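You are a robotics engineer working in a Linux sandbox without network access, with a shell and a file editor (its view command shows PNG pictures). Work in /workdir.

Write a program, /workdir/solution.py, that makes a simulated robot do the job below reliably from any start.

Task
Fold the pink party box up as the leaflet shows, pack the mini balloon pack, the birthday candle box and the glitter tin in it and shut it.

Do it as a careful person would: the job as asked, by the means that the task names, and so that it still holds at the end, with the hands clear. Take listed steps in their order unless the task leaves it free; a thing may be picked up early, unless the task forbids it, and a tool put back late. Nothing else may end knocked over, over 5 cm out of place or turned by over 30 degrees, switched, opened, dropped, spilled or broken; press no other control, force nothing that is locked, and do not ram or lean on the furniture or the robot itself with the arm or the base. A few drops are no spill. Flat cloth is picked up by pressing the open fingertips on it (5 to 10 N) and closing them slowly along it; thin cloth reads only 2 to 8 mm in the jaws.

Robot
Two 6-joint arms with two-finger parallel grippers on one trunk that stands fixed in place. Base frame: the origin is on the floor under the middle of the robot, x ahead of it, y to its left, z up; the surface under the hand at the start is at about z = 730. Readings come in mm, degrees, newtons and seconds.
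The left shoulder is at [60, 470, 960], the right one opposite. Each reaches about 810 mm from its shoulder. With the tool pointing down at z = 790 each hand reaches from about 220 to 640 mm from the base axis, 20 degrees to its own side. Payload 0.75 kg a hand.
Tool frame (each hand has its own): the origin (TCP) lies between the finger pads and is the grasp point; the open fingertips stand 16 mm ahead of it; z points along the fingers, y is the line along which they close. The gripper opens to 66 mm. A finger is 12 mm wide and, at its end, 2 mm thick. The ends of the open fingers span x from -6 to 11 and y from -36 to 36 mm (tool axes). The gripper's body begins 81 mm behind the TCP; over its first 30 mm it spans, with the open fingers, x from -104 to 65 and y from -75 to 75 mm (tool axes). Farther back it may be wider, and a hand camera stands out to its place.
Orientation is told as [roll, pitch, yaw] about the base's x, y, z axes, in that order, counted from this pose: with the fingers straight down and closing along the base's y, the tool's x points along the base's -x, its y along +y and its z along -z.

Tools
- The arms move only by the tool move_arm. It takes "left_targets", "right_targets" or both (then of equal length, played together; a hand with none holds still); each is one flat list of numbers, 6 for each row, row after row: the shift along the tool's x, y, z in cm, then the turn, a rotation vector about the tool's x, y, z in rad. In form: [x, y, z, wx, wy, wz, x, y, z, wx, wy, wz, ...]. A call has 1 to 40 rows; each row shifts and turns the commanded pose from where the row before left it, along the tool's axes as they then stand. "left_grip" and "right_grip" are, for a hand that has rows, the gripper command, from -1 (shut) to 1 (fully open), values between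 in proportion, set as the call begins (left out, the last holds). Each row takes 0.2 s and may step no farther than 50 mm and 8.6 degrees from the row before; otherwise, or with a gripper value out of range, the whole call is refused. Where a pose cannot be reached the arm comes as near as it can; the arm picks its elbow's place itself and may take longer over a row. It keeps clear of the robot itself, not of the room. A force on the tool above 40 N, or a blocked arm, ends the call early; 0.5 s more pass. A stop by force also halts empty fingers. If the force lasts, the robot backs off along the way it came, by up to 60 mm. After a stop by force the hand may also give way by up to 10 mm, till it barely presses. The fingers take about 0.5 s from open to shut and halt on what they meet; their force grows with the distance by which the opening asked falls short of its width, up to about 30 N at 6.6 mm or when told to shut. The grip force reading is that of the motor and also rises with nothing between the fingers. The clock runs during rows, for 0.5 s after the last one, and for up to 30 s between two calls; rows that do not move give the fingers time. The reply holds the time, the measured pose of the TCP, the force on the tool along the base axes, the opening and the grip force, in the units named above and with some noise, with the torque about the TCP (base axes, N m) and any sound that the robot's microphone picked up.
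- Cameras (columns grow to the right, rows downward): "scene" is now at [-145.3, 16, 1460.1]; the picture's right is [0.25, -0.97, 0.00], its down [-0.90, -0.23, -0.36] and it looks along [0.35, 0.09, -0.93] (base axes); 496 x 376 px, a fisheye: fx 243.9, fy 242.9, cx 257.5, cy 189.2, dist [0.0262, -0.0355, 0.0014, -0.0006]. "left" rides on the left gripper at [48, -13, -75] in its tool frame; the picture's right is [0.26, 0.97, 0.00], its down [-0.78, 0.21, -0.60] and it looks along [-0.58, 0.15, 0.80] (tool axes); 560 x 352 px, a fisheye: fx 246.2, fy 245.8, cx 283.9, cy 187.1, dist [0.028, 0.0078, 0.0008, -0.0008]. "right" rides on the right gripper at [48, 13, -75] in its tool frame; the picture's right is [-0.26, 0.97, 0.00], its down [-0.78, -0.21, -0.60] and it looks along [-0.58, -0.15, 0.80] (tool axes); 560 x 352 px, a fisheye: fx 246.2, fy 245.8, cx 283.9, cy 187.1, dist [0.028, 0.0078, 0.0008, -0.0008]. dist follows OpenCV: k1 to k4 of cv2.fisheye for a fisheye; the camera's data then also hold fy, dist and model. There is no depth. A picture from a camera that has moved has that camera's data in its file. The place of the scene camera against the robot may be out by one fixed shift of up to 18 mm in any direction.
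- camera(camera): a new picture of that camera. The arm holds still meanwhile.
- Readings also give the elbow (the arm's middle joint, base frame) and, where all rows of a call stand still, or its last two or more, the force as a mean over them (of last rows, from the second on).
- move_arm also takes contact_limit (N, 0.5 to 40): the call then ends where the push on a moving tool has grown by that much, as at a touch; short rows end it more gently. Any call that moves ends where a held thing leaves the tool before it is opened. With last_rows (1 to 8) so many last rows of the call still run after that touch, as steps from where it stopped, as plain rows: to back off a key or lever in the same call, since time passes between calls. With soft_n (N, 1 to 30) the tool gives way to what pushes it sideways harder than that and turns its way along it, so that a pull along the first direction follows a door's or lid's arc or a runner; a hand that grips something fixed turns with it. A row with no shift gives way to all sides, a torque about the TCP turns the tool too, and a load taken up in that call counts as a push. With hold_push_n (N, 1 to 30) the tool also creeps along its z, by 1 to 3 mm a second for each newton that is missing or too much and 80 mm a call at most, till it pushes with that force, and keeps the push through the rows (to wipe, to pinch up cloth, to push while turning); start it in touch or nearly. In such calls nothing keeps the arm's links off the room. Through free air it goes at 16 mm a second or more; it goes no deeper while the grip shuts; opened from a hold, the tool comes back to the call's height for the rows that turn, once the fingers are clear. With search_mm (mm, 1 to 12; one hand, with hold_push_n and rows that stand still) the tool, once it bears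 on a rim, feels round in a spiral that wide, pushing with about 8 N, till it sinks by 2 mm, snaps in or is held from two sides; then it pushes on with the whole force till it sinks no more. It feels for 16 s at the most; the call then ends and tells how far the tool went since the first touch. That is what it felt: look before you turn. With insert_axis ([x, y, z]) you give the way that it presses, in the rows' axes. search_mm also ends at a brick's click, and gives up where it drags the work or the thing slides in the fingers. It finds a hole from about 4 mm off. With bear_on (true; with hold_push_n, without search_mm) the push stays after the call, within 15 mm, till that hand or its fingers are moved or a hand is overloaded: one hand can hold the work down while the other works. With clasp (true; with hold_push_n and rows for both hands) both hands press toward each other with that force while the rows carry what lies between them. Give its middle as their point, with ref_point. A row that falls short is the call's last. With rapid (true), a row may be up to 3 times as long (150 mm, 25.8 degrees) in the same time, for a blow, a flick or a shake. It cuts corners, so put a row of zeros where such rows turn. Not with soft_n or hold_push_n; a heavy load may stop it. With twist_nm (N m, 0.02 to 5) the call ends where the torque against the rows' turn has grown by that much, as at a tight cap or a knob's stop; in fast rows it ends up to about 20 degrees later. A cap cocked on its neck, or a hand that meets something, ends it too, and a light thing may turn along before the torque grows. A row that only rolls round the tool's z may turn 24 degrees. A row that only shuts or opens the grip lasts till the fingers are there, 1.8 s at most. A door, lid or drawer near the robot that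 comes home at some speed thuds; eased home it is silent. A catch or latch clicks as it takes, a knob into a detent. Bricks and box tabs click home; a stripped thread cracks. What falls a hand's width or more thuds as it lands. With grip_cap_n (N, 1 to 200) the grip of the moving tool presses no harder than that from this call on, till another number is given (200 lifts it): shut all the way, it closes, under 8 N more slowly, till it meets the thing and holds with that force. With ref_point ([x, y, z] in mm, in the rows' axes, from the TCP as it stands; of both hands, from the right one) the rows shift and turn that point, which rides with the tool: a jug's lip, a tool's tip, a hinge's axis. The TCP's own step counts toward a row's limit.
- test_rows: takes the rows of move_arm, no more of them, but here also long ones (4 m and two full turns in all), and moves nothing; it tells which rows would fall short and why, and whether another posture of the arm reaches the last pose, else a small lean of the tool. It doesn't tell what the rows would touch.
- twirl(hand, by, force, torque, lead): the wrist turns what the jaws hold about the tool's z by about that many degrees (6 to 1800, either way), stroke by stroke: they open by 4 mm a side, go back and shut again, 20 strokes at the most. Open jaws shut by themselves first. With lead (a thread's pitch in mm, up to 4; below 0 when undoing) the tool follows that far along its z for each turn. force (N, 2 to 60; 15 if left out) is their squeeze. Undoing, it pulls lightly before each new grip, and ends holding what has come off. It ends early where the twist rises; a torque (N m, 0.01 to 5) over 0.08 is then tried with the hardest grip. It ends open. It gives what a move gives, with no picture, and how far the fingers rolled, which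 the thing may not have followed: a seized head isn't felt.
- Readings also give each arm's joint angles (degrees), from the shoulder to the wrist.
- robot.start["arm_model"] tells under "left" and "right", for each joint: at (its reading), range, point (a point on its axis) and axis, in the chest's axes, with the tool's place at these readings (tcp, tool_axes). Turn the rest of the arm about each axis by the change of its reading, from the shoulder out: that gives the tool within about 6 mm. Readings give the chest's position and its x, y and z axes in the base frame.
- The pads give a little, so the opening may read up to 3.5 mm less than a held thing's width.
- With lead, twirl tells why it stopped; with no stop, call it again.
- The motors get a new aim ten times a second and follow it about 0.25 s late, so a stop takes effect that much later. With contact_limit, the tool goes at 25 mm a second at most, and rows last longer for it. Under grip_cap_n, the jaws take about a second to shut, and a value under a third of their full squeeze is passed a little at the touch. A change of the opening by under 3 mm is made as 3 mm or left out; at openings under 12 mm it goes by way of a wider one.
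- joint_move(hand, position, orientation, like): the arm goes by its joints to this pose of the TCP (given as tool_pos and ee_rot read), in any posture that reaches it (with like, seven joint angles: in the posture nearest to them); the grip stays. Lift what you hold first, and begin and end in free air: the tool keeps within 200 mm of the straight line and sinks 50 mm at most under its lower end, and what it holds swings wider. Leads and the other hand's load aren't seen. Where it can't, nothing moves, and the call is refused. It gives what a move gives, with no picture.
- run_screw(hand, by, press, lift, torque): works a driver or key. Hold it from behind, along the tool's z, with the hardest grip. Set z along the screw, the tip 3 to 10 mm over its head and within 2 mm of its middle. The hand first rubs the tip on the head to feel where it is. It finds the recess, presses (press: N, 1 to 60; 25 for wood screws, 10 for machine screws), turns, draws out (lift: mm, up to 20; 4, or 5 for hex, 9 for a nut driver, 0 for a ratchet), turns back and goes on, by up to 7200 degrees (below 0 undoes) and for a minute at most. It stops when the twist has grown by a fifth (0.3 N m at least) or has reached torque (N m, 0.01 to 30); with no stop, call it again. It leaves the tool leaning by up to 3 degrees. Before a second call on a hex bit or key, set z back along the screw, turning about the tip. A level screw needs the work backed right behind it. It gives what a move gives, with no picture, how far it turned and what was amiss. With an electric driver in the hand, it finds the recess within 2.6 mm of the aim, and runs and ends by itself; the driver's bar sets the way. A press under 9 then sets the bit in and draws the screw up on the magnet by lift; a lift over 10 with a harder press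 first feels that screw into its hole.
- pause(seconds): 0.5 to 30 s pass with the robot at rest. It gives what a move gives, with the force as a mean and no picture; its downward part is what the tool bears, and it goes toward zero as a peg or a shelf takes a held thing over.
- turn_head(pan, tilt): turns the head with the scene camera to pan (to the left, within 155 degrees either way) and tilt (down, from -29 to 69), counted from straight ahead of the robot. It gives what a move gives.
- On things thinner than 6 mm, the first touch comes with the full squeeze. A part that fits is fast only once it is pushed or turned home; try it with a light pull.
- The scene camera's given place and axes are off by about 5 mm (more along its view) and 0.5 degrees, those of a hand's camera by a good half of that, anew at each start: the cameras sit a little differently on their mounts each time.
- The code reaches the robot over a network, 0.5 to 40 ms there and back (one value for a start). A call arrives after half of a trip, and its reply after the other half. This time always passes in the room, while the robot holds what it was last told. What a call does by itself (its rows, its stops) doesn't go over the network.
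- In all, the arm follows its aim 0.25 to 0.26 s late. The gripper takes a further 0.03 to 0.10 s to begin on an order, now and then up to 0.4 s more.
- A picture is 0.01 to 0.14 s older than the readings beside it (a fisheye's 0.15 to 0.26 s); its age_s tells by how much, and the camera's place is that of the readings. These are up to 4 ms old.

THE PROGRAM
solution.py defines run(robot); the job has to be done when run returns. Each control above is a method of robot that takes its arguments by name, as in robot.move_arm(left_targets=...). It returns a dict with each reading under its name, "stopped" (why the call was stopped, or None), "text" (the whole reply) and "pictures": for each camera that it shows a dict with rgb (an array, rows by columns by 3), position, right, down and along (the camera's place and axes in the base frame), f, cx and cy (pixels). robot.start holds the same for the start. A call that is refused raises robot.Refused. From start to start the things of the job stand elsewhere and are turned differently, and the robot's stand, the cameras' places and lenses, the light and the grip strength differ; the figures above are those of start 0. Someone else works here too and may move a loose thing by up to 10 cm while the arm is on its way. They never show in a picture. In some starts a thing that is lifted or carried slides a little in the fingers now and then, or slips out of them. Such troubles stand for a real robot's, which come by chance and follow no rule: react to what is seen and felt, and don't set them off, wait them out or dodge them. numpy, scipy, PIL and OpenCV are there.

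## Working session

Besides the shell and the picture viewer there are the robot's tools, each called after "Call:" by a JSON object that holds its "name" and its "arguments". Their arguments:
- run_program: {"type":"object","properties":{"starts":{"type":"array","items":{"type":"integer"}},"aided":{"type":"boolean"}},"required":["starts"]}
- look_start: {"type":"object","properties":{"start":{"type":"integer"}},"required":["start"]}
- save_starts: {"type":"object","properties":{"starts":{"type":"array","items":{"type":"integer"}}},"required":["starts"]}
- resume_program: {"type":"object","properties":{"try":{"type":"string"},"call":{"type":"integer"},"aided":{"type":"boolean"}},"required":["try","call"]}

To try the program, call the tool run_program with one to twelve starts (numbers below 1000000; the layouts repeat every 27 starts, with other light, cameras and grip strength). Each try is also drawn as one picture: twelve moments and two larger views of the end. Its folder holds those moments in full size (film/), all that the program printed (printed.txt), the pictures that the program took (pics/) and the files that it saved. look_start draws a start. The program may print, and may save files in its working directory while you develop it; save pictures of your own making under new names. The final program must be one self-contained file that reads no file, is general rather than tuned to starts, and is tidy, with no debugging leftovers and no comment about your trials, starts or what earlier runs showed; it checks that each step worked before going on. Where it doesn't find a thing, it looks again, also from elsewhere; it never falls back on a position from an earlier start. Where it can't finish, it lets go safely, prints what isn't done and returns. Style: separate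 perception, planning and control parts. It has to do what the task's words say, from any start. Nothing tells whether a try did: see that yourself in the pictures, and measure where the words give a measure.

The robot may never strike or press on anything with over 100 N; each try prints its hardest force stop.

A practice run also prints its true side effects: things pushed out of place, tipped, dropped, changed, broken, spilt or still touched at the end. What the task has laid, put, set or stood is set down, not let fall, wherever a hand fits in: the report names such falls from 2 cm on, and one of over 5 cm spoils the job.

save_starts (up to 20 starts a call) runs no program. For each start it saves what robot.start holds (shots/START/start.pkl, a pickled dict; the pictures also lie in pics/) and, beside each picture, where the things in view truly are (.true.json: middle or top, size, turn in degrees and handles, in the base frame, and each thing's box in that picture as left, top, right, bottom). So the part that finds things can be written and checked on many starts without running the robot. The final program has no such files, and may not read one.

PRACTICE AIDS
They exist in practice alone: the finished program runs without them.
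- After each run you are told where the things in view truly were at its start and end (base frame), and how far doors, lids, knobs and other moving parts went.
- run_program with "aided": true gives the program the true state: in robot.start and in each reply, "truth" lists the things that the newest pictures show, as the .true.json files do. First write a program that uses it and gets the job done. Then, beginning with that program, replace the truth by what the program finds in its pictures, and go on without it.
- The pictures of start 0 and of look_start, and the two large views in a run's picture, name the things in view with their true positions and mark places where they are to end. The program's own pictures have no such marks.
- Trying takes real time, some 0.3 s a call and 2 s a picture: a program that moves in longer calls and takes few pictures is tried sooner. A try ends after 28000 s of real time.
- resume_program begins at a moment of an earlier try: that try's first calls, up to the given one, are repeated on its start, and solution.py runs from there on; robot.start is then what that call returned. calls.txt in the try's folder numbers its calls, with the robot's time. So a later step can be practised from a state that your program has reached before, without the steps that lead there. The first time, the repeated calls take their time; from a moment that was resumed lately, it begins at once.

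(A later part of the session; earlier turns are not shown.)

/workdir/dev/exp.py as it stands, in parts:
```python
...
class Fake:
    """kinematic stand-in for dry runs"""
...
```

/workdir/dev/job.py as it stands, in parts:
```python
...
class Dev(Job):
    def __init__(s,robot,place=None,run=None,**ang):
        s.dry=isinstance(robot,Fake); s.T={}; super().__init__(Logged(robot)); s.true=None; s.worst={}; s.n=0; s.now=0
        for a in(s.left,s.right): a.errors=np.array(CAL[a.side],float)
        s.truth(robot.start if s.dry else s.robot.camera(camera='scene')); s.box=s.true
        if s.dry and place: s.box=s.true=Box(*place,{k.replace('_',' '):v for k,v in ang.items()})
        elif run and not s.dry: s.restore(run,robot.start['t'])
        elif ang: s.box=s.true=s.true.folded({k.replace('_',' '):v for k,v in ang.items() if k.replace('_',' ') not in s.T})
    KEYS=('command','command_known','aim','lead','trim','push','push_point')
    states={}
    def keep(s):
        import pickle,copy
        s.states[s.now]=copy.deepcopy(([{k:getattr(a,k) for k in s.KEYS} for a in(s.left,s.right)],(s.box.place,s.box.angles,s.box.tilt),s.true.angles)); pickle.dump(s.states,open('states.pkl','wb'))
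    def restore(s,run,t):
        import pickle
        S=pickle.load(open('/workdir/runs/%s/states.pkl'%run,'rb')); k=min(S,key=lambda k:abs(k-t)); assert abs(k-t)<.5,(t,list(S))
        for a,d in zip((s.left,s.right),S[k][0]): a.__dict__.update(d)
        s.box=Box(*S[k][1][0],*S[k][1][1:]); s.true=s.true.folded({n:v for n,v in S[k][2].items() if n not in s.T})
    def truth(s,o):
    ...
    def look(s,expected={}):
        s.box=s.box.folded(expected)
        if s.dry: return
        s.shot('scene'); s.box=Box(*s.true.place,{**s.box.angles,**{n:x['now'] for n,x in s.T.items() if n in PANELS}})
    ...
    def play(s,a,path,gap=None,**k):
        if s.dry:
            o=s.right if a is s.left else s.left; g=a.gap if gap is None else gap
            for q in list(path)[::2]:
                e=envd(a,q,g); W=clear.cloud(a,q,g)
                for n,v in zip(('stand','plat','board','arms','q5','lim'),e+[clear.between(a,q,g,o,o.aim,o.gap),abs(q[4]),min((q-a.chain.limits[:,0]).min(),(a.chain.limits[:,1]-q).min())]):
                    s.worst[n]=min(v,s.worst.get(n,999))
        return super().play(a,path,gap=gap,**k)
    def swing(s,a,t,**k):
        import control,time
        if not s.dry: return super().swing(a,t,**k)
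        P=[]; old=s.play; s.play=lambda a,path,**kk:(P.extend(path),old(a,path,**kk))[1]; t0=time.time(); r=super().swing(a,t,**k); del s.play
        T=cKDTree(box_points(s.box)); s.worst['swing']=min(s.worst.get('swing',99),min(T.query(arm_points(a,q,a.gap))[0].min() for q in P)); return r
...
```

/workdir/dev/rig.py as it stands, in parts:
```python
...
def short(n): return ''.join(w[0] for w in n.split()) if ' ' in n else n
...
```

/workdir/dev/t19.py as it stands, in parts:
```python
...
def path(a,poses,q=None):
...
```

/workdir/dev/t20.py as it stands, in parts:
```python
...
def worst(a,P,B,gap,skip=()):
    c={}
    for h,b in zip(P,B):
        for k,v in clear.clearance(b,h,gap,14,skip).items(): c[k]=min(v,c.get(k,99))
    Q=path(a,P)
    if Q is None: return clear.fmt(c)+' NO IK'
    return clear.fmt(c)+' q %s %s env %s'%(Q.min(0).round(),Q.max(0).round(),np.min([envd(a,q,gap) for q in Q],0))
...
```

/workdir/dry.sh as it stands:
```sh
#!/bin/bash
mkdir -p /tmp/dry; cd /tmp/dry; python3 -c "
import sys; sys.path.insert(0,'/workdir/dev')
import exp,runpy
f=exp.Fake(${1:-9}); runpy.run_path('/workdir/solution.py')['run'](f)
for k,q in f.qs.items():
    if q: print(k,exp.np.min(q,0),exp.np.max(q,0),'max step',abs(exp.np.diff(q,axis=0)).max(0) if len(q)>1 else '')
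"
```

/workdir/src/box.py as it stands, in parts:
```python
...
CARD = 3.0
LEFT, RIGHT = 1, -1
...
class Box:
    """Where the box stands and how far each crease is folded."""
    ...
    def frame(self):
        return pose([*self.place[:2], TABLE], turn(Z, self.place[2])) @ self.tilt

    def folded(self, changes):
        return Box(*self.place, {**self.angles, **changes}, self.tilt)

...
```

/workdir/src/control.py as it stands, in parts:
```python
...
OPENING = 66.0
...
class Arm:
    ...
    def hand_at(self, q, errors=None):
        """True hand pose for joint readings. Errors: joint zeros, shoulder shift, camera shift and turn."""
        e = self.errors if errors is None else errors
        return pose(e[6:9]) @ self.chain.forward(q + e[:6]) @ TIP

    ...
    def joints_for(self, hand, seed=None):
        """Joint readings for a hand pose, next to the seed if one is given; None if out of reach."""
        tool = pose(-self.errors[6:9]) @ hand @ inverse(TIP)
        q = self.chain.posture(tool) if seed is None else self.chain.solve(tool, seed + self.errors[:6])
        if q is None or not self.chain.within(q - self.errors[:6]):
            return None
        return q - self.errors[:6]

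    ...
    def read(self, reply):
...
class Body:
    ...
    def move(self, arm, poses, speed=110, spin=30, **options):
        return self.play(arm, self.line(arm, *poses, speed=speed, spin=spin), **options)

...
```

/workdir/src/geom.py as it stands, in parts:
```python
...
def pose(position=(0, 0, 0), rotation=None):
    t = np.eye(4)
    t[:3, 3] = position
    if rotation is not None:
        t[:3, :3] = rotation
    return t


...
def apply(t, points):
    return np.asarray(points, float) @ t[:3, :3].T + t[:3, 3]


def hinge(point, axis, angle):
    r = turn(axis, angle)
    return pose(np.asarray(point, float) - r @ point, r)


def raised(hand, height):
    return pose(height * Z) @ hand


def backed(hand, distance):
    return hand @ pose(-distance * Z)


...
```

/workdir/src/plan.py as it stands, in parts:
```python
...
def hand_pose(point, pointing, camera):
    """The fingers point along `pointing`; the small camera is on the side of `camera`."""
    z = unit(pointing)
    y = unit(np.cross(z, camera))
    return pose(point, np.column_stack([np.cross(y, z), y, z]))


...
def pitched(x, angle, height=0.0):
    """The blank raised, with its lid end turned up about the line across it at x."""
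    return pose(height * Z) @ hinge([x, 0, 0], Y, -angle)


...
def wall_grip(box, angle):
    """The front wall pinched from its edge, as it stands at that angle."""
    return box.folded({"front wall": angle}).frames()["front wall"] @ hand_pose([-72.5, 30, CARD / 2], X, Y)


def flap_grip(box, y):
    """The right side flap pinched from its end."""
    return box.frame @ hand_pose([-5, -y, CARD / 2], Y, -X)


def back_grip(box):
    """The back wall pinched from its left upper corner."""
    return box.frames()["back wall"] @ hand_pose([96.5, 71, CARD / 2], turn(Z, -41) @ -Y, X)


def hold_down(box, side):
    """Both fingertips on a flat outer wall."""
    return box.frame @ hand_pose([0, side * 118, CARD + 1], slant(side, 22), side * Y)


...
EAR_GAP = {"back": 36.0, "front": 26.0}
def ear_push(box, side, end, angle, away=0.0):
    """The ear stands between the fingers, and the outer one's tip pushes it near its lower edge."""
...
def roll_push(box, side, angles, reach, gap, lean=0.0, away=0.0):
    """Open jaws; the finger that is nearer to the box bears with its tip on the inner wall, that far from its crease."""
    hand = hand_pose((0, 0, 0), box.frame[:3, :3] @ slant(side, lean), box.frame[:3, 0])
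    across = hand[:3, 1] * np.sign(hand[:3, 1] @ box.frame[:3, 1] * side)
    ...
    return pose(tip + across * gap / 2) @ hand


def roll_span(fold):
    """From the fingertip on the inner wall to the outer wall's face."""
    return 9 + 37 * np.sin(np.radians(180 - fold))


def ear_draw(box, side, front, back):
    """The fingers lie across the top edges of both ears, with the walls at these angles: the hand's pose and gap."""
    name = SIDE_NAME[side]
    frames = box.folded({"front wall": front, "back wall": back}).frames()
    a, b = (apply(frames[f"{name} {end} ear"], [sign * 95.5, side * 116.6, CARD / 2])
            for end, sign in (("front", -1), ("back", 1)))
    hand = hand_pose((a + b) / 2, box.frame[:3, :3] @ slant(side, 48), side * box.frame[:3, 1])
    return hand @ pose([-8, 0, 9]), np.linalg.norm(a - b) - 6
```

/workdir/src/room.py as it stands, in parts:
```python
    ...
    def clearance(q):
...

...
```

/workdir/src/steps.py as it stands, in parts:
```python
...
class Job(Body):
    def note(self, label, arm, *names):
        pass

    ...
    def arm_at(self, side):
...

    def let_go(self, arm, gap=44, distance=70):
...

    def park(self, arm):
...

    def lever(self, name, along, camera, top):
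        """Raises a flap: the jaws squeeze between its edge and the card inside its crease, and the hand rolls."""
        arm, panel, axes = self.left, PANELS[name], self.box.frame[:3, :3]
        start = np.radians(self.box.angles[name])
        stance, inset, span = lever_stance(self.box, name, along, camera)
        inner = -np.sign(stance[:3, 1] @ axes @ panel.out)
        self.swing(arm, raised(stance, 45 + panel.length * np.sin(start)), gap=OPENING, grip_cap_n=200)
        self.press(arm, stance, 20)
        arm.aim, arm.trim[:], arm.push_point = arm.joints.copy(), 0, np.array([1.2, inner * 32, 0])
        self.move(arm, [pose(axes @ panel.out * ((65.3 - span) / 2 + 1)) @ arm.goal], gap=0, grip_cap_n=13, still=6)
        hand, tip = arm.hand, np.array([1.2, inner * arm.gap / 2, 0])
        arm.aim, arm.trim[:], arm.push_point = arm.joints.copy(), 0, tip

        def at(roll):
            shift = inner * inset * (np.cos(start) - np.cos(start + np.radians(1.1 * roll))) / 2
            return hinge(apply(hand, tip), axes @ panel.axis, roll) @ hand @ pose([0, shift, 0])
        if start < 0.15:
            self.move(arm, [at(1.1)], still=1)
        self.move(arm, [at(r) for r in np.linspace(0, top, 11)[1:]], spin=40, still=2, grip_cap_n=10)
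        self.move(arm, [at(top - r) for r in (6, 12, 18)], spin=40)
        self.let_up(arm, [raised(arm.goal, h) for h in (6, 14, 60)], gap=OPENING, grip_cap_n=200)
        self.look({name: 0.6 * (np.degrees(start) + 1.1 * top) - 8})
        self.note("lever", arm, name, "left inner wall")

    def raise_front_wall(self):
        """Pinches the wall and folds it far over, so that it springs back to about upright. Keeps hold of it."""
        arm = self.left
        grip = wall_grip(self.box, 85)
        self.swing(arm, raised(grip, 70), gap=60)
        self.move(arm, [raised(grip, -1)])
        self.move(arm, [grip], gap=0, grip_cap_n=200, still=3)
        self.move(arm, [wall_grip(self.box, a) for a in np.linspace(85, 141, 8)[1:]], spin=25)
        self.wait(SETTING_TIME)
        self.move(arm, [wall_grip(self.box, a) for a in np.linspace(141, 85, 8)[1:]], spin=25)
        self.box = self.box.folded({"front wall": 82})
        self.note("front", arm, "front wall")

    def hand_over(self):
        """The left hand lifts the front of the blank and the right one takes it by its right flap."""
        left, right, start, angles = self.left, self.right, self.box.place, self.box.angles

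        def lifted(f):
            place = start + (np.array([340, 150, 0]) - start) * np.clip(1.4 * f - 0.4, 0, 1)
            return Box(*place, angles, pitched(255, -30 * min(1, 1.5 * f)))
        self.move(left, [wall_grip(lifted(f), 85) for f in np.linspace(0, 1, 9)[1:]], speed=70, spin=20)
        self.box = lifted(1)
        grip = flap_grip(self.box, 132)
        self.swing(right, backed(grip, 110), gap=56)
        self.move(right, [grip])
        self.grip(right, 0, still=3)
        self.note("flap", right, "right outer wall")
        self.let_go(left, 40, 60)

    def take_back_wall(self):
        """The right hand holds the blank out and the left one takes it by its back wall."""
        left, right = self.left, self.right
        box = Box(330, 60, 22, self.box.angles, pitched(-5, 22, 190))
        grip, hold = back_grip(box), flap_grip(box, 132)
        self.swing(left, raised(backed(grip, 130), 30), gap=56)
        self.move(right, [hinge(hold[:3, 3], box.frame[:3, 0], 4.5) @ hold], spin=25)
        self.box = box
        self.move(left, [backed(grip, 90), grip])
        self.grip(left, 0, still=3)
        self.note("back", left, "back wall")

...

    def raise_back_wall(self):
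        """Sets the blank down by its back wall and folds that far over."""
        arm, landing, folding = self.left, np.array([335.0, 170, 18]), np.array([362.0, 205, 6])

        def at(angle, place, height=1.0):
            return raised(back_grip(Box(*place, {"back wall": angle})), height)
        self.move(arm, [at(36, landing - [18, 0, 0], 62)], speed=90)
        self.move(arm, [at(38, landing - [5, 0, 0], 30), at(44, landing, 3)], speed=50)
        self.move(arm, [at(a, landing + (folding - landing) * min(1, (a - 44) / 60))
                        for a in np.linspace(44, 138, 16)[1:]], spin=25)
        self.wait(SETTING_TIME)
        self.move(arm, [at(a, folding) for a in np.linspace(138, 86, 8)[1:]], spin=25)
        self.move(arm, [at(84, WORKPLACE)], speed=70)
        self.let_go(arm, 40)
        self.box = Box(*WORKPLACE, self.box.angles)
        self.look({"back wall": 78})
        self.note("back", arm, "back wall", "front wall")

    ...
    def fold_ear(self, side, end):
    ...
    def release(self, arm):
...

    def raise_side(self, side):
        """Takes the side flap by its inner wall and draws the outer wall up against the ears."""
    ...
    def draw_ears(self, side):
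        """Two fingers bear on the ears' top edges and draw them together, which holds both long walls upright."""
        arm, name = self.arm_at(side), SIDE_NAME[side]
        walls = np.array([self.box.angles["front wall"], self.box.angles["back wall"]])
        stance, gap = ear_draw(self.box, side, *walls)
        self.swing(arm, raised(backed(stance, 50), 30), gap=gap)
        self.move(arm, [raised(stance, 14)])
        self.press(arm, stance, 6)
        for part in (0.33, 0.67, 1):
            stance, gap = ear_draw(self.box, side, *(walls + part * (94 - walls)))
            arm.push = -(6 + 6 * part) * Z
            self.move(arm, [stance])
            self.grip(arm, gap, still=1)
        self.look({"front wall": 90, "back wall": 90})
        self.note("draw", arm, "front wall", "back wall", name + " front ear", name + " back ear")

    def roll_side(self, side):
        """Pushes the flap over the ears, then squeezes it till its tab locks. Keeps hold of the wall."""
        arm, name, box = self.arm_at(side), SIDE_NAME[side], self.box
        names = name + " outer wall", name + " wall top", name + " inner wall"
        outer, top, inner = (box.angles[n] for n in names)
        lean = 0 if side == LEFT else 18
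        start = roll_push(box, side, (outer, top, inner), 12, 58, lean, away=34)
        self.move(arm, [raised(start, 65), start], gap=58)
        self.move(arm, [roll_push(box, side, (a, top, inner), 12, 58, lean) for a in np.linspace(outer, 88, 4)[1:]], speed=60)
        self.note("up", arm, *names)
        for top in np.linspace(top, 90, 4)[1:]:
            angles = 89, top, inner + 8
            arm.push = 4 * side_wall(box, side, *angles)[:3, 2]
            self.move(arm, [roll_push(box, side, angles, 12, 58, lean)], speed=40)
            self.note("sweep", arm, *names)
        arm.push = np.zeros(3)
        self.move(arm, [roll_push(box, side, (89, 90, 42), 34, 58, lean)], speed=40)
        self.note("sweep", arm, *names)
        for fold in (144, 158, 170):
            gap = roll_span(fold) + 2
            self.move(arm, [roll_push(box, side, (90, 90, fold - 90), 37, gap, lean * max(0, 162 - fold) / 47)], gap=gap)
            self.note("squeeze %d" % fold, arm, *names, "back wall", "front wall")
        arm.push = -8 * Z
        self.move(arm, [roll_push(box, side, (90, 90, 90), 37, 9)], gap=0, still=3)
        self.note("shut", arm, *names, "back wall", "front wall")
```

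```bash
cd /workdir
cat dev/t19.py dev/opt.py dev/clear.py; cat > /tmp/t.py <<'E'
import sys; sys.path.insert(0,'/workdir/dev')
from job import *
g=Dev(Fake(9),(350,152,0)); L,R=g.left,g.right
def fg(box,side,y,cam): return box.frame@hand_pose([-5,side*y,CARD/2],-side*Y,cam)
for cx,cy,yaw,p,h in((345,30,0,10,170),(345,30,10,22,190),(330,60,22,22,190),(360,20,0,0,170),(345,0,10,22,190)):
    box=Box(cx,cy,yaw,{},pitched(-5,p,h)); print(cx,cy,yaw,p,h,'R',R.joints_for(fg(box,RIGHT,132,-X)))
    for cam in(-X,X):
        grip=fg(box,LEFT,141,cam); q=L.joints_for(backed(grip,90)); out=[q]
        for a in np.linspace(0,110,12):
            if q is None: break
            q=L.joints_for(hinge(apply(grip,3*Z),box.frame[:3,0],a)@grip,q); out.append(q)
        print('  ',cam,[None if q is None else q.round().tolist() for q in out[:2]+out[6::6]],len(out))
E
python3 /tmp/t.py
```

```text
import sys; sys.path.insert(0,'/workdir/dev')
from opt import *
import itertools
g=Rig(Fake(9)); L,R=g.left,g.right
def path(a,poses,q=None):
    q=a.joints_for(poses[0],q)
    if q is None: return None
    Q=[q]
    for p in poses[1:]:
        q=a.joints_for(p,q)
        if q is None: return None
        Q.append(q)
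    return np.array(Q)
def margin(a,Q): return min((Q-a.chain.limits[:,0]).min(),(a.chain.limits[:,1]-Q).min())
if __name__=='__main__':
  res=[]
  for cx,cy,yaw,pitch,h in itertools.product((320,350,380),(40,70,100),(0,12,25),(15,25,35,45),(110,140,180)):
    b=Box(cx,cy,yaw,{'front wall':81},pitched(-5,pitch,h)); H=flap_grip(b,up=-1,y=157); c=apply(H,[0,0,15]); ax=b.frame[:3,:3]@PANELS['right inner wall'].axis
    P=[hinge(c,ax,t)@H for t in np.linspace(0,110,23)]; Q=path(R,P)
    if Q is None: continue
    G=back_grip(b); QL=path(L,[backed(G,k) for k in(100,50,0)])
    if QL is None: continue
    e=np.min([envd(L,q,50) for q in QL[::2]]+[envd(R,q,2) for q in Q[::11]],0)
    res.append((min(abs(Q[:,4]).min(),abs(QL[:,4]).min(),2*margin(R,Q),2*margin(L,QL),e.min()).round(),cx,cy,yaw,pitch,h,e,Q.min(0).round(),Q.max(0).round(),QL[-1].round()))
  res.sort(key=lambda r:-r[0]); print(len(res))
  for r in res[:14]: print(*r)
from prims import *
def envd(a,q,gap):
    return [float(x) for x in env(a,q,gap).split()[1::2]]
def holder_pose(b,x,y,tilt,az,up,z=3):
    d=-(np.sin(np.radians(tilt))*(turn(Z,az)@X)+np.cos(np.radians(tilt))*Z)
    return b.frame@hand_pose([x,y,z],d,up*Z)
def score(a,H,gap,boxes,others=(),skip=('floor','table'),lim=20):
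    q=a.joints_for(H)
    if q is None: return None
    c={}
    for b in boxes:
        for k,v in clear.clearance(b,H,gap,lim).items():
            if k[0][0]=='f' and k[1] in skip: continue
            c[k]=min(v,c.get(k,99))
    d=min([clear.between(a,q,gap,o,qo,go) for o,qo,go in others]+[200])
    return min(list(c.values())+[lim]),c,d,q,envd(a,q,gap)
"""clearance model (development only)"""
import sys; sys.path[:0]=['/workdir/dev','/workdir/src']
from box import *
from scipy.spatial import cKDTree
def loft(secs,d):
    """secs: (z,x0,x1,y0,y1) -> surface points"""
    P=[]
    for a,b in zip(secs,secs[1:]):
        for f in np.linspace(0,1,int(abs(a[0]-b[0])/d)+2):
            z,x0,x1,y0,y1=np.array(a)*(1-f)+np.array(b)*f
            xs=np.linspace(x0,x1,int((x1-x0)/d)+2); ys=np.linspace(y0,y1,int((y1-y0)/d)+2)
            cap=(f==0 and a is secs[0]) or (f==1 and b is secs[-1])
            P+=[(x,y,z) for x in xs for y in ys if cap or x in(x0,x1) or y in(y0,y1)]
    return np.array(P)
FING=loft([(0,-3.5,6,0,2),(-20,-11,11,1.7,10),(-40,-18.5,17,3.5,17),(-60,-26,22,5,24),(-72,-32,25,6,28),(-88,-30,24,6,28)],3)
BODY={'rail':loft([(-88,-24,15,-76,76),(-116,-24,15,-76,76)],6),'cam':loft([(-95,15,63,-25,25),(-118,15,63,-25,25)],6),
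      'motor':loft([(-110,-40,25,-20,20),(-160,-40,25,-25,25),(-245,-32,32,-32,32)],8),'d405':loft([(-113,-105,-75,-24,24),(-145,-120,-40,-24,24),(-163,-100,-40,-24,24)],7)}
def parts(gap):
    return {'f+':FING+[0,gap/2,0],'f-':(FING+[0,gap/2,0])*[1,-1,1],**BODY}
def sd2(poly,p):
    a=poly; b=np.roll(poly,-1,0); e=b-a; w=p[:,None]-a; t=np.clip((w*e).sum(2)/(e*e).sum(1),0,1); d=np.linalg.norm(w-t[...,None]*e,axis=2).min(1)
    c=((a[:,1]>p[:,None,1])!=(b[:,1]>p[:,None,1]))&(p[:,None,0]<e[:,0]*(p[:,None,1]-a[:,1])/(e[:,1]+1e-9)+a[:,0])
    return np.where(c.sum(1)%2,-d,d)
def clearance(box,hand,gap,lim=8,skip=()):
    out={}; F=box.frames() if box else {}
    for pn,P in parts(gap).items():
        W=apply(hand,P)
        out[pn,'table']=W[:,2].min()-TABLE
        out[pn,'platform']=np.hypot(np.maximum(W[:,0]-177,0),np.maximum(W[:,2]-837,0)).min()-8
        for n,f in F.items():
            q=apply(inverse(f),W); dz=abs(q[:,2]-1.5)-1.5; o=PANELS[n].outline; m=(dz<lim)&(q[:,:2]>o.min(0)-lim).all(1)&(q[:,:2]<o.max(0)+lim).all(1)
            if not m.any(): continue
            d=sd2(o,q[m,:2]); dz=dz[m]
            out[pn,n]=np.where(d<0,np.where(dz<-1,d,dz),np.hypot(d,np.maximum(dz,0))).min()
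    return {k:v for k,v in out.items() if v<lim and k[1] not in skip}
def cloud(arm,q,gap):
    h=arm.hand_at(q); _,p,_=arm.chain.links(q); P=[apply(h,x[::2]) for x in parts(gap).values()]
    S=np.array([[1,0,0],[-1,0,0],[0,1,0],[0,-1,0],[0,0,1],[0,0,-1]])*32
    for a,b in((p[4],p[2]),):
        for f in np.linspace(0,1,12): P.append(a+f*(b-a)+S)
    return np.vstack(P)
def between(a,qa,ga,b,qb,gb): return cKDTree(cloud(a,qa,ga)).query(cloud(b,qb,gb))[0].min()
def fmt(c): return ' '.join('%s/%s:%.0f'%(a,''.join(w[0] for w in b.split()) if ' ' in b else b,v) for (a,b),v in sorted(c.items(),key=lambda kv:kv[1]))
345 30 0 10 170 R [ 28.5  33.3 124.8 115.6  80.6 -82.9]
   [-1. -0. -0.] [[-2.0, 30.0, 136.0, 89.0, 89.0, -89.0], [17.0, 30.0, 133.0, 107.0, 84.0, -88.0], [33.0, 1.0, 129.0, 60.0, 31.0, -20.0], [57.0, 22.0, 89.0, -18.0, 79.0, 61.0]] 13
   [1. 0. 0.] [[-2.0, 30.0, 137.0, 89.0, 89.0, 90.0], [17.0, 30.0, 134.0, 107.0, 84.0, 92.0], [34.0, 0.0, 130.0, 60.0, 31.0, 160.0]] 8
345 30 10 22 190 R [ 24.9  34.8 112.5 101.5  83.  -82.5]
   [-1. -0. -0.] [[0.0, 21.0, 152.0, 101.0, 87.0, -109.0], [23.0, 22.0, 146.0, 123.0, 82.0, -105.0], [47.0, -10.0, 138.0, 44.0, 7.0, 5.0], [64.0, 20.0, 92.0, -25.0, 83.0, 81.0]] 13
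   [1. 0. 0.] [[0.0, 21.0, 153.0, 101.0, 88.0, 70.0], [23.0, 23.0, 146.0, 124.0, 83.0, 74.0], None] 7
330 60 22 22 190 R [ 27.7  43.   93.8  93.1  87.2 -71.4]
   [-1. -0. -0.] [[-2.0, 24.0, 172.0, 110.0, 94.0, -131.0], [32.0, 20.0, 161.0, 145.0, 90.0, -116.0]] 6
   [1. 0. 0.] [[-1.0, 26.0, 173.0, 111.0, 96.0, 47.0], [34.0, 21.0, 162.0, 147.0, 91.0, 63.0]] 5
360 20 0 0 170 R [ 25.7  34.1 122.7 112.8  81.1 -71.3]
   [-1. -0. -0.] [[0.0, 31.0, 132.0, 91.0, 88.0, -77.0], [18.0, 32.0, 129.0, 108.0, 83.0, -75.0], [30.0, 8.0, 119.0, 54.0, 42.0, -10.0], [53.0, 29.0, 78.0, -11.0, 88.0, 52.0]] 13
   [1. 0. 0.] [[0.0, 30.0, 134.0, 91.0, 88.0, 103.0], [18.0, 31.0, 130.0, 108.0, 83.0, 104.0], [31.0, 7.0, 120.0, 54.0, 42.0, 170.0]] 8
345 0 10 22 190 R [ 20.6  33.6 115.2  98.1  85.5 -83.7]
   [-1. -0. -0.] [[9.0, 21.0, 152.0, 110.0, 86.0, -109.0], [29.0, 23.0, 143.0, 129.0, 80.0, -105.0], [51.0, -5.0, 134.0, 25.0, 6.0, 27.0], [66.0, 24.0, 84.0, -25.0, 86.0, 81.0]] 13
   [1. 0. 0.] [[9.0, 21.0, 153.0, 110.0, 87.0, 70.0], [30.0, 23.0, 144.0, 130.0, 80.0, 75.0], None] 7
```

```bash
cd /workdir; python3 - <<'E'
p='src/plan.py'; s=open(p).read()
s=s.replace('''def flap_grip(box, y):
    """The right side flap pinched from its end."""
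    return box.frame @ hand_pose([-5, -y, CARD / 2], Y, -X)
''','''def flap_grip(box, side, y):
    """A flat side flap pinched from its end, with the fingertips that far from the box's middle."""
    return box.frame @ hand_pose([-5, side * y, CARD / 2], -side * Y, -X)
''')
open(p,'w').write(s)
p='src/steps.py'; s=open(p).read()
s=s.replace("flap_grip(self.box, 132)","flap_grip(self.box, RIGHT, 132)").replace("self.let_go(left, 40, 60)","self.let_go(left, 40, 110)")
a=s.index('    def take_back_wall'); b=s.index('    def raise_back_wall')
s=s[:a]+'''    def hold_out(self, box):
        """The right hand carries the blank to that pose; it rolls a little, since the blank droops."""
        hold = flap_grip(box, RIGHT, 132)
        self.move(self.right, [hinge(hold[:3, 3], box.frame[:3, 0], 4.5) @ hold], spin=25)
        self.box = box

    def crease_flap(self, side):
        """Bends a side flap up at the first crease of the wall's top, which then gives way before the second."""
        arm, name, box = self.arm_at(side), SIDE_NAME[side], self.box
        grip = flap_grip(box, side, 141)
        self.move(arm, [grip])
        self.grip(arm, 0, still=3)
        self.note("grip", arm)
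        bent = [hinge(apply(grip, 3 * Z), side * box.frame[:3, 0], a) @ grip for a in np.linspace(0, 104, 12)]
        self.move(arm, bent[1:], spin=35, speed=150)
        self.move(arm, bent[-2:4:-1], spin=35)
        self.let_go(arm, 40)
        self.box = box.folded({name + " wall top": 46})
        self.note("crease", arm, name + " wall top", name + " inner wall", name + " outer wall")

    def crease_left_flap(self):
        self.hold_out(Box(350, 25, 0, self.box.angles, pitched(-5, 5, 165)))
        self.swing(self.left, backed(flap_grip(self.box, LEFT, 141), 90), gap=60)
        self.crease_flap(LEFT)

    def take_back_wall(self):
        """The right hand holds the blank out and the left one takes it by its back wall."""
        left = self.left
        box = Box(330, 60, 22, self.box.angles, pitched(-5, 22, 190))
        grip = back_grip(box)
        self.swing(left, raised(backed(grip, 130), 30), gap=56)
        self.hold_out(box)
        self.move(left, [backed(grip, 90), grip])
        self.grip(left, 0, still=3)
        self.note("back", left, "back wall")

    def crease_right_flap(self):
        self.grip(self.right, 20)
        self.crease_flap(RIGHT)
        self.park(self.right)

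'''+s[b:]
open(p,'w').write(s)
p='dev/job.py'; s=open(p).read()
s=s.replace("""                    s.worst[n]=min(v,s.worst.get(n,999))
""","""                    s.worst[n]=min(v,s.worst.get(n,999))
                if s.watch:
                    for k2,v in clear.clearance(s.box,a.hand_at(q),g,15,('table','platform')).items(): k2=k2[0]+'/'+short(k2[1]); s.worst[k2]=min(v,s.worst.get(k2,99))
""").replace("    states={}\n","    states={}; watch=False\n")
open(p,'w').write(s)
E
cat > solution.py <<'E'
import sys; sys.path.insert(0,'/workdir/dev')
from job import *
def run(robot):
    g=Dev(robot); L,R=g.left,g.right
    g.lever('front wall',30,Y,57); g.lever('front wall',30,Y,52)
    g.raise_front_wall(); g.hand_over(); g.crease_left_flap(); g.take_back_wall(); g.crease_right_flap(); g.raise_back_wall()
    g.hold(LEFT); g.fold_ear(RIGHT,'back'); g.fold_ear(RIGHT,'front'); g.release(L); g.look(); g.hold(RIGHT); g.look()
    g.fold_ear(LEFT,'front'); g.fold_ear(LEFT,'back'); g.raise_side(LEFT); g.release(R); g.look(); g.draw_ears(RIGHT)
E
./dry.sh 9; cat > /tmp/t.py <<'E'
import sys; sys.path.insert(0,'/workdir/dev')
from job import *
for a in (44,86,110,125,138):
    b=Box(0,0,0,{'back wall':a,'left wall top':46,'front wall':81}); print(a,clear.fmt(clear.clearance(b,back_grip(b),3,25)))
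b=Box(0,0,0,{'back wall':75,'left wall top':46,'front wall':80,'right wall top':46})
print(clear.fmt(clear.clearance(b,hold_down(b,LEFT),60,25)))
for side in(LEFT,RIGHT):
  for end in('front','back'):
    for a in(0,40,80,143):
        n=SIDE_NAME[side]+' '+end+' ear'; c=clear.clearance(b.folded({n:a}),ear_push(b,side,end,a),EAR_GAP[end],12); print(n,a,clear.fmt({k:v for k,v in c.items() if 'inner' in k[1] or 'top' in k[1]}))
E
python3 /tmp/t.py
```

```text
lever l plat 15 q5 22 lim 22
lever l plat 20 q5 23 lim 21 swing 30
front l q5 26 lim 21
flap r board 25 lim 21
grip l lim 16
crease l 
back l lim 26 swing 26
grip r lim 24
crease r 
back l stand 27 lim 26
hold 0.0 l q5 24 swing 26
off r board 9 q5 22 lim 14 swing 14
off r plat 28 board 14 q5 30 lim 11 swing 13
hold 0.0 r board 17 q5 25 lim 18
off l q5 27 lim 15 swing 10
off l stand 24 swing 20
up l arms 23 q5 29 lim 21 swing 25
off l lim 28
draw r board 18 q5 28 lim 19
left [  -3.9   -6.2   56.9  -14.5   22.2 -160.7] [ 54.   53.  149.6 144.4 110.6 126. ] max step [4.2 7.3 6.8 7.6 6.7 8.5]
right [  26.2    4.7   54.7  -27.5   22.1 -122.2] [ 65.3  60.9 123.4 125.8  94.3  51. ] max step [3.1 4.9 6.  9.5 5.4 9.7]
44 f+/platform:-8 f-/platform:-8 rail/platform:-8 cam/platform:-8 motor/platform:-8 d405/platform:-8 f+/bw:-0 f-/bw:-0 f+/lbe:1 f-/lbe:1 f+/lid:1 f-/lid:1 f+/llw:1 f-/llw:1 cam/llw:3 rail/table:6 rail/llw:9 d405/table:12 motor/llw:20
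86 f+/platform:-8 f-/platform:-8 rail/platform:-8 motor/platform:-8 d405/platform:-8 f+/bw:-0 f-/bw:-0 f+/lbe:1 f-/lbe:1 f+/lid:1 f-/lid:1 f+/llw:1 f-/llw:1 cam/llw:3 cam/platform:3 rail/llw:9 motor/llw:20
110 f+/platform:-8 f-/platform:-8 rail/platform:-8 cam/platform:-8 motor/platform:-8 d405/platform:-8 f+/bw:-0 f-/bw:-0 f+/lbe:1 f-/lbe:1 f+/lid:1 f-/lid:1 f+/llw:1 f-/llw:1 cam/llw:3 rail/llw:9 motor/llw:20 rail/liw:24
125 f+/platform:-8 f-/platform:-8 rail/platform:-8 cam/platform:-8 motor/platform:-8 d405/platform:-8 f+/bw:-0 f-/bw:-0 f+/lbe:1 f-/lbe:1 f+/lid:1 f-/lid:1 f+/llw:1 f-/llw:1 cam/llw:3 rail/llw:9 rail/liw:10 rail/lfe:13 motor/liw:17 f+/liw:19 motor/llw:20 d405/table:20 rail/lwt:25
138 f+/platform:-8 f-/platform:-8 rail/platform:-8 cam/platform:-8 motor/platform:-8 d405/platform:-8 rail/liw:-0 f+/bw:-0 f-/bw:-0 f+/lbe:1 f-/lbe:1 f+/lid:1 f-/lid:1 f+/llw:1 f-/llw:1 motor/liw:2 rail/table:2 cam/llw:3 rail/lfe:5 f+/liw:7 f+/lfe:8 rail/llw:9 d405/table:10 rail/lwt:12 rail/low:15 f+/lwt:18 motor/llw:20 f+/low:23 cam/lfe:23 f+/floor:24
f+/low:-15 f-/low:-15 f+/platform:-8 f-/platform:-8 rail/platform:-8 cam/platform:-8 motor/platform:-8 f+/table:2 f-/table:2 f-/lfe:10 f+/lwt:11 f-/lwt:11 rail/llw:11 f+/liw:12 f-/liw:12 f+/lbe:14 f+/llw:15 d405/platform:22
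left front ear 0 
left front ear 40 
left front ear 80 
left front ear 143 
left back ear 0 f+/liw:11
left back ear 40 f+/liw:2
left back ear 80 rail/liw:6
left back ear 143 
right front ear 0 
right front ear 40 
right front ear 80 
right front ear 143 
right back ear 0 
right back ear 40 
right back ear 80 
right back ear 143 
```

```bash
cd /workdir; python3 - <<'E'
p='src/steps.py'; s=open(p).read()
a=s.index('    def roll_side')
s=s[:a]+'''    def roll_side(self, side):
        """Pushes the flap over the ears, then squeezes it till its tab locks. Keeps hold of the wall."""
        arm, name, box = self.arm_at(side), SIDE_NAME[side], self.box
        names = name + " outer wall", name + " wall top", name + " inner wall"
        rest = [box.angles[n] for n in names]
        lean = 6 if side == LEFT else 18
        start = roll_push(box, side, rest, 24, 38, lean, away=26)
        self.move(arm, [raised(start, 55), start], gap=38)
        states = np.vstack([np.linspace(rest, (87, 55, 0), 5)[1:], np.linspace((87, 55, 0), (89, 90, 8), 4)[1:]])
        self.move(arm, [roll_push(box, side, angles, 24, 38, lean) for angles in states], speed=50)
        self.note("sweep", arm, *names, "back wall", "front wall")
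        self.move(arm, [roll_push(box, side, (89, 90, 30), 24, 38, lean)], speed=40)
        self.note("sweep", arm, *names, "back wall", "front wall")
        arm.push = -7 * Z
        for inner in (48, 64, 78):
            gap = 10.5 + 25 * np.cos(np.radians(inner))
            self.move(arm, [roll_push(box, side, (90, 90, inner), 24 + inner / 16, gap, lean * (84 - inner) / 54)], gap=gap)
            self.note("squeeze %d" % inner, arm, *names, "back wall", "front wall")
        arm.push = -14 * Z
        self.move(arm, [roll_push(box, side, (90, 90, 90), 33, 9.7)], gap=0, still=3, grip_cap_n=10)
        self.note("shut", arm, *names, "back wall", "front wall")
'''
open(p,'w').write(s)
p='src/plan.py'; s=open(p).read()
a=s.index('def roll_span'); b=s.index('def ear_draw')
s=s[:a]+s[b:]
s=s.replace("np.linalg.norm(a - b) - 6","np.linalg.norm(a - b) - 8")
open(p,'w').write(s)
E
sed -i 's/(94 - walls)/(96 - walls)/' src/steps.py
cat >> solution.py <<'E'
    g.roll_side(LEFT); g.grip(L,0,grip_cap_n=200); g.note('hard',L,'left wall top','left inner wall')
    L.push=0*Z; g.grip(L,30); g.note('open',L,'left wall top','left inner wall')
E
./dry.sh 9 | tail -13
```

```text
up l arms 23 q5 29 lim 21 swing 25
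off l lim 28
draw r board 18 q5 28 lim 19
sweep l lim 10
sweep l lim 25
squeeze 48 l lim 28
squeeze 64 l 
squeeze 78 l 
shut l 
hard l 
open l 
left [  -3.9   -6.2   56.9  -14.5   22.2 -166. ] [ 54.   53.  149.6 144.4 110.6 126. ] max step [4.2 7.3 6.8 7.6 6.7 8.5]
right [  26.2    4.7   54.7  -27.5   22.1 -122.2] [ 65.3  60.9 123.4 125.8  94.3  51. ] max step [3.1 4.9 6.  9.5 5.4 9.7]
```

Call:
{"name": "run_program", "arguments": {"starts": [9], "aided": true}}

```text
start 9: the program crashed; ended at 155 s after 78 calls; force stops 0; side effects: partybox left side is still touched; picture: runs/056_start9/film.png
truly, at the start (base frame, mm): pink party box middle [358.0, 220.0, 731.0], turned -92.0 degrees; mini balloon pack middle [347.0, -141.0, 747.0], turned 90.0 degrees; pink party box inside top [362.0, 220.0, 733.0], turned -92.0 degrees; birthday candle box middle [517.0, -151.0, 747.0], turned 83.0 degrees; glitter tin middle [432.0, -146.0, 747.0], turned 86.0 degrees; pink party box back wall middle [437.0, 218.0, 731.0], turned to -0.0 degrees (shut 90.0, open 0.0); pink party box right back ear middle [433.0, 116.0, 731.0], turned to 0.0 degrees (shut 90.0, open 0.0); pink party box front wall middle [280.0, 222.0, 731.0], turned to 0.0 degrees (shut 90.0, open 0.0); pink party box right outer wall middle [355.0, 109.0, 731.0], turned to -0.0 degrees (shut 90.0, open 0.0); pink party box left back ear middle [439.0, 320.0, 731.0], turned to 0.0 degrees (shut 90.0, open 0.0); pink party box left outer wall middle [362.0, 331.0, 731.0], turned to -0.0 degrees (shut 90.0, open 0.0); pink party box lid middle [515.0, 215.0, 731.0], turned to -0.0 degrees (shut 90.0, open 0.0); pink party box right wall top middle [354.0, 78.0, 731.0],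 turned to -0.0 degrees (shut 90.0, open 0.0); pink party box right front ear middle [278.0, 120.0, 731.0], turned to -0.0 degrees (shut 90.0, open 0.0); pink party box left wall top middle [362.0, 362.0, 731.0], turned to -0.0 degrees (shut 90.0, open 0.0); pink party box right lid wing middle [513.0, 124.0, 731.0], turned to 0.0 degrees (shut 90.0, open 0.0)
truly, at the end (base frame, mm): pink party box middle [388.0, 218.0, 731.0], turned -91.0 degrees; mini balloon pack middle [347.0, -141.0, 747.0], turned 90.0 degrees; pink party box inside top [392.0, 218.0, 733.0], turned -91.0 degrees; birthday candle box middle [517.0, -151.0, 747.0], turned 83.0 degrees; glitter tin middle [432.0, -146.0, 747.0], turned 86.0 degrees; pink party box left outer wall middle [391.0, 329.0, 731.0], turned to -0.1 degrees (shut 90.0, open 0.0); pink party box left wall top middle [392.0, 360.0, 731.0], turned to 0.9 degrees (shut 90.0, open 0.0); pink party box right inner wall middle [385.0, 46.0, 732.0], turned to -0.0 degrees (shut 90.0, open 0.0); pink party box left inner wall middle [392.0, 390.0, 732.0], turned to 0.0 degrees (shut 90.0, open 0.0); pink party box right wall top middle [385.0, 76.0, 732.0], turned to -0.0 degrees (shut 90.0, open 0.0); pink party box right back ear middle [464.0, 114.0, 732.0], turned to 0.2 degrees (shut 90.0, open 0.0); pink party box right outer wall middle [386.0, 107.0, 732.0], turned to 0.3 degrees (shut 90.0, open 0.0); pink party box left front ear middle [319.0, 322.0, 748.0], turned to 0.0 degrees (shut 90.0, open 0.0); pink party box left back ear middle [468.0, 318.0, 732.0], turned to 0.2 degrees (shut 90.0, open 0.0); pink party box right front ear middle [315.0, 117.0, 748.0], turned to 0.0 degrees (shut 90.0, open 0.0); pink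 party box right lid wing middle [543.0, 122.0, 732.0], turned to 0.1 degrees (shut 90.0, open 0.0)
truly, parts that move: pink party box back wall turns from 90 (shut) to 0 (open) degrees: -0 at the start, -0.5 to -0 on the way, -0 at the end; pink party box right back ear turns from 90 (shut) to 0 (open) degrees: 0 at the start, 0 to 0.2 on the way, 0.2 at the end; pink party box front wall turns from 90 (shut) to 0 (open) degrees: 0 at the start, 0 to 103.3 on the way, 39.7 at the end; pink party box right outer wall turns from 90 (shut) to 0 (open) degrees: -0 at the start, -0 to 0.5 on the way, 0.3 at the end; pink party box left back ear turns from 90 (shut) to 0 (open) degrees: 0 at the start, 0 to 0.2 on the way, 0.2 at the end; pink party box left outer wall turns from 90 (shut) to 0 (open) degrees: -0 at the start, -0.1 to 0.6 on the way, -0.1 at the end; pink party box lid turns from 90 (shut) to 0 (open) degrees: -0 at the start, -0 to 0.1 on the way, 0.1 at the end; pink party box right wall top turns from 90 (shut) to 0 (open) degrees: -0 at the start, -0 to -0 on the way, -0 at the end
16s lever [-78 31 79] e [-4 1 -1] g66.0 F [-1 1 -5] fw=26 liw=-0 [354 221 -1] t0
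29s lever [-71 30 78] e [-3 -1 1] g65.4 F [-0 1 -6] fw=52 liw=-0 [354 220 -1] t0
49s front [-92 32 23] e [-0 1 0] g0.0 F [6 -4 -4] fw=27 [392 218 -1] t3
62s flap [-14 -201 131] e [-1 -0 -0] g0.0 F [-6 -6 5] row=0 [388 219 -1] t0
74s grip [-39 -55 166] e [2 -1 -1] g0.0 F [-5 2 5]  [388 219 -1] t0
86s crease [-50 -6 219] e [-2 1 -1] g39.9 F [5 -2 -4] lwt=-0 liw=-0? low=0 [388 219 -1] t0
97s back [-4 -61 229] e [-3 -2 -1] g0.0 F [2 0 3] bw=-0 [388 219 -1] t0
101s grip [-6 -292 193] e [-2 -0 1] g0.0 F [9 5 -7]  [388 219 -1] t0
112s crease [-5 -341 240] e [0 1 -1] g39.9 F [8 7 -2] rwt=-0 riw=-0 row=0 [388 219 -1] t0
141s back [20 64 93] e [-2 0 0] g39.9 F [7 -1 -6] bw=-0 fw=40 [388 219 -1] t0
152s hold 1.1 [0 120 5] e [1 0 0] g60.0 F [-5 2 20]  [389 218 -1] t0
Traceback (most recent call last):
  File "solution.py", line 7, in run
    g.hold(LEFT); g.fold_ear(RIGHT,'back'); g.fold_ear(RIGHT,'front'); g.release(L); g.look(); g.hold(RIGHT); g.look()
                  ~~~~~~~~~~^^^^^^^^^^^^^^
  File "/workdir/src/steps.py", line 154, in fold_ear
    self.move(arm, [start])
    ~~~~~~~~~^^^^^^^^^^^^^^
  File "/workdir/src/control.py", line 156, in move
    return self.play(arm, self.line(arm, *poses, speed=speed, spin=spin), **options)
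                          ~~~~~~~~~^^^^^^^^^^^^^^^^^^^^^^^^^^^^^^^^^^^^^
  File "/workdir/src/control.py", line 147, in line
    raise Trouble(f"the {arm.side} arm does not reach {np.round(target[:3, 3])}")
geom.Trouble: the right arm does not reach [433. 105. 715.]
```

```bash
cd /workdir; python3 - <<'E'
p='src/steps.py'; s=open(p).read()
s=s.replace('''        grip = wall_grip(self.box, 85)
        self.swing(arm, raised(grip, 70), gap=60)
        self.move(arm, [raised(grip, -1)])
''','''        grip = wall_grip(self.box, 85)
        overhang = max(0, PANELS["front wall"].length * np.cos(np.radians(self.box.angles["front wall"])) - 24)
        open_grip = pose(-overhang * self.box.frame[:3, 0]) @ grip
        self.swing(arm, raised(open_grip, 70), gap=OPENING)
        self.move(arm, [raised(open_grip, -1), raised(grip, -1)])
''')
s=s.replace("spin=40, still=2, grip_cap_n=10)","spin=40, still=2 if start < 0.15 else 18, grip_cap_n=10)")
open(p,'w').write(s)
E
./dry.sh 9 | head -4
```

```text
lever l plat 15 q5 22 lim 22
lever l plat 20 q5 23 lim 21 swing 30
front l q5 26 lim 21
flap r board 25 lim 21
```

Call:
{"name": "run_program", "arguments": {"starts": [9], "aided": true}}

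```text
start 9: the program ran to its end; ended at 291 s after 172 calls; force stops 0; side effects: partybox left inner is still touched; partybox right front ear is still touched; partybox right back ear is still touched; picture: runs/057_start9/film.png
truly, at the start (base frame, mm): pink party box middle [358.0, 220.0, 731.0], turned -92.0 degrees; mini balloon pack middle [347.0, -141.0, 747.0], turned 90.0 degrees; pink party box inside top [362.0, 220.0, 733.0], turned -92.0 degrees; birthday candle box middle [517.0, -151.0, 747.0], turned 83.0 degrees; glitter tin middle [432.0, -146.0, 747.0], turned 86.0 degrees; pink party box back wall middle [437.0, 218.0, 731.0], turned to -0.0 degrees (shut 90.0, open 0.0); pink party box right back ear middle [433.0, 116.0, 731.0], turned to 0.0 degrees (shut 90.0, open 0.0); pink party box front wall middle [280.0, 222.0, 731.0], turned to 0.0 degrees (shut 90.0, open 0.0); pink party box right outer wall middle [355.0, 109.0, 731.0], turned to -0.0 degrees (shut 90.0, open 0.0); pink party box left back ear middle [439.0, 320.0, 731.0], turned to 0.0 degrees (shut 90.0, open 0.0); pink party box left outer wall middle [362.0, 331.0, 731.0], turned to -0.0 degrees (shut 90.0, open 0.0); pink party box lid middle [515.0, 215.0, 731.0], turned to -0.0 degrees (shut 90.0, open 0.0); pink party box right wall top middle [354.0, 78.0, 731.0], turned to -0.0 degrees (shut 90.0, open 0.0); pink party box right front ear middle [278.0, 120.0, 731.0], turned to -0.0 degrees (shut 90.0, open 0.0); pink party box left wall top middle [362.0, 362.0, 731.0], turned to -0.0 degrees (shut 90.0, open 0.0); pink party box right lid wing middle [513.0, 124.0, 731.0], turned to 0.0 degrees (shut 90.0, open 0.0)
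truly, at the end (base frame, mm): pink party box middle [350.0, 155.0, 731.0], turned -89.0 degrees; mini balloon pack middle [347.0, -141.0, 747.0], turned 90.0 degrees; pink party box inside top [354.0, 155.0, 733.0], turned -89.0 degrees; glitter tin middle [432.0, -146.0, 747.0], turned 86.0 degrees; pink party box left outer wall middle [348.0, 238.0, 759.0], turned to 90.0 degrees (shut 90.0, open 0.0); pink party box left inner wall middle [348.0, 221.0, 761.0], turned to 58.6 degrees (shut 90.0, open 0.0); pink party box left wall top middle [348.0, 234.0, 786.0], turned to 98.5 degrees (shut 90.0, open 0.0); pink party box right front ear middle [323.0, 72.0, 757.0], turned to 83.8 degrees (shut 90.0, open 0.0); pink party box right back ear middle [382.0, 75.0, 758.0], turned to 88.6 degrees (shut 90.0, open 0.0); pink party box left back ear middle [378.0, 235.0, 758.0], turned to 89.5 degrees (shut 90.0, open 0.0); pink party box right outer wall middle [352.0, 44.0, 732.0], turned to 0.7 degrees (shut 90.0, open 0.0); pink party box right lid wing middle [408.0, 64.0, 837.0], turned to 0.1 degrees (shut 90.0, open 0.0); pink party box right wall top middle [353.0, 14.0, 735.0], turned to 44.5 degrees (shut 90.0, open 0.0); pink party box front wall middle [299.0, 154.0, 759.0], turned to 91.4 degrees (shut 90.0, open 0.0); pink party box right inner wall middle [353.0, -7.0, 756.0], turned to 1.0 degrees (shut 90.0, open 0.0); pink party box back wall middle [402.0, 156.0, 759.0], turned to 87.8 degrees (shut 90.0, open 0.0)
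truly, parts that move: pink party box back wall turns from 90 (shut) to 0 (open) degrees: -0 at the start, -0.2 to 135.5 on the way, 87.8 at the end; pink party box right back ear turns from 90 (shut) to 0 (open) degrees: 0 at the start, -1.1 to 144.5 on the way, 88.6 at the end; pink party box front wall turns from 90 (shut) to 0 (open) degrees: 0 at the start, 0 to 138.9 on the way, 91.4 at the end; pink party box right outer wall turns from 90 (shut) to 0 (open) degrees: -0 at the start, -5.9 to 3.3 on the way, 0.7 at the end; pink party box left back ear turns from 90 (shut) to 0 (open) degrees: 0 at the start, -1.3 to 141.1 on the way, 89.5 at the end; pink party box left outer wall turns from 90 (shut) to 0 (open) degrees: -0 at the start, -0.2 to 90.4 on the way, 90 at the end; pink party box lid turns from 90 (shut) to 0 (open) degrees: -0 at the start, -0 to 0.5 on the way, 0.2 at the end; pink party box right wall top turns from 90 (shut) to 0 (open) degrees: -0 at the start, -1.7 to 90.4 on the way, 44.5 at the end
17s lever [-76 31 79] e [-5 1 -1] g66.0 F [-1 0 -6] fw=28 liw=-0 [354 221 -1] t0
33s lever [-70 31 75] e [-3 -0 0] g65.7 F [-2 1 -6] fw=73 liw=-0 [353 221 -0] t0
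53s front [-54 28 24] e [-1 -1 2] g1.8 F [4 -3 1] fw=85 [354 223 0] t0
66s flap [-6 -133 129] e [-2 -0 -2] g2.1 F [-5 -5 4] row=1 [374 150 0] t31
78s grip [-2 139 167] e [2 -2 0] g2.1 F [-4 2 3]  [349 25 0] t5
90s crease [-8 189 219] e [-2 1 -1] g40.2 F [4 -2 -3] lwt=44 liw=1 low=1 [348 24 1] t5
102s back [89 70 229] e [-4 -1 -0] g2.1 F [2 -0 4] bw=-0 [328 58 23] t22
105s grip [-5 -139 193] e [-2 0 1] g2.1 F [10 1 -2]  [327 57 23] t22
116s crease [-22 -186 239] e [1 1 -2] g40.2 F [10 2 -2] rwt=45 riw=1 row=0 [327 58 22] t22
145s back [61 122 93] e [-2 -0 -0] g40.2 F [6 -2 -7] bw=77 fw=81 [348 159 0] t0
156s hold 1.5 [-1 118 5] e [-0 0 -0] g60.0 F [-5 3 20]  [348 159 0] t0
175s off [9 -80 80] e [-1 0 -1] g36.3 F [-1 0 -6] rbe=85 bw=74? [349 158 -0] t0
194s off [-18 -83 82] e [-3 0 1] g26.1 F [-0 -0 -5] rfe=81 fw=74 [348 158 0] t0
202s hold 2.7 [-3 -117 7] e [-1 2 0] g60.0 F [-3 -3 17]  [348 160 1] t0
219s off [-15 86 81] e [-2 -1 1] g26.1 F [-1 1 -6] lfe=83 fw=78 [348 160 1] t0
238s off [15 80 86] e [-3 1 -1] g36.0 F [1 -2 -7] lbe=83 bw=74? [348 160 1] t0
252s up [-15 81 94] e [-1 5 2] g1.8 F [-6 9 2] low=77 lwt=35 liw=-2 [348 159 1] t3
264s off [-16 117 127] e [-2 -1 -1] g30.0 F [0 0 -6] low=44 lwt=40 liw=0 [348 160 1] t0
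277s draw [-2 -71 43] e [1 2 1] g11.7 F [-5 -6 15] fw=92 bw=88 rfe=81 rbe=87 [350 155 1] t0
282s sweep [-15 73 58] e [-1 0 4] g37.5 F [-5 7 6] low=90 lwt=73 liw=20 bw=88? fw=92 [350 155 1] t0
283s sweep [-15 74 48] e [-1 -1 3] g37.8 F [1 -1 6] low=90 lwt=80 liw=34 bw=88? fw=91 [350 155 1] t0
284s squeeze 48 [-15 73 37] e [-1 3 -0] g27.3 F [-4 6 6] low=88 lwt=91 liw=49 bw=88? fw=91 [350 155 1] t0
286s squeeze 64 [-16 74 32] e [-2 1 0] g21.6 F [-0 2 5] low=90 lwt=99 liw=54 bw=88? fw=91 [350 155 1] t0
287s squeeze 78 [-16 75 32] e [-1 -2 3] g18.6 F [-5 6 12] low=90 lwt=99 liw=59 bw=88? fw=91 [350 155 1] t0
288s shut [-15 75 30] e [-1 -5 7] g19.2 F [-6 4 26] low=90 lwt=99 liw=59 bw=88? fw=91 [350 155 1] t0
290s hard [-15 75 30] e [-1 -5 7] g18.6 F [-4 2 27] lwt=98 liw=60 [350 155 1] t0
291s open [-17 76 23] e [-3 -3 -1] g29.7 F [-0 -1 1] lwt=98 liw=59 [350 155 1] t0
```

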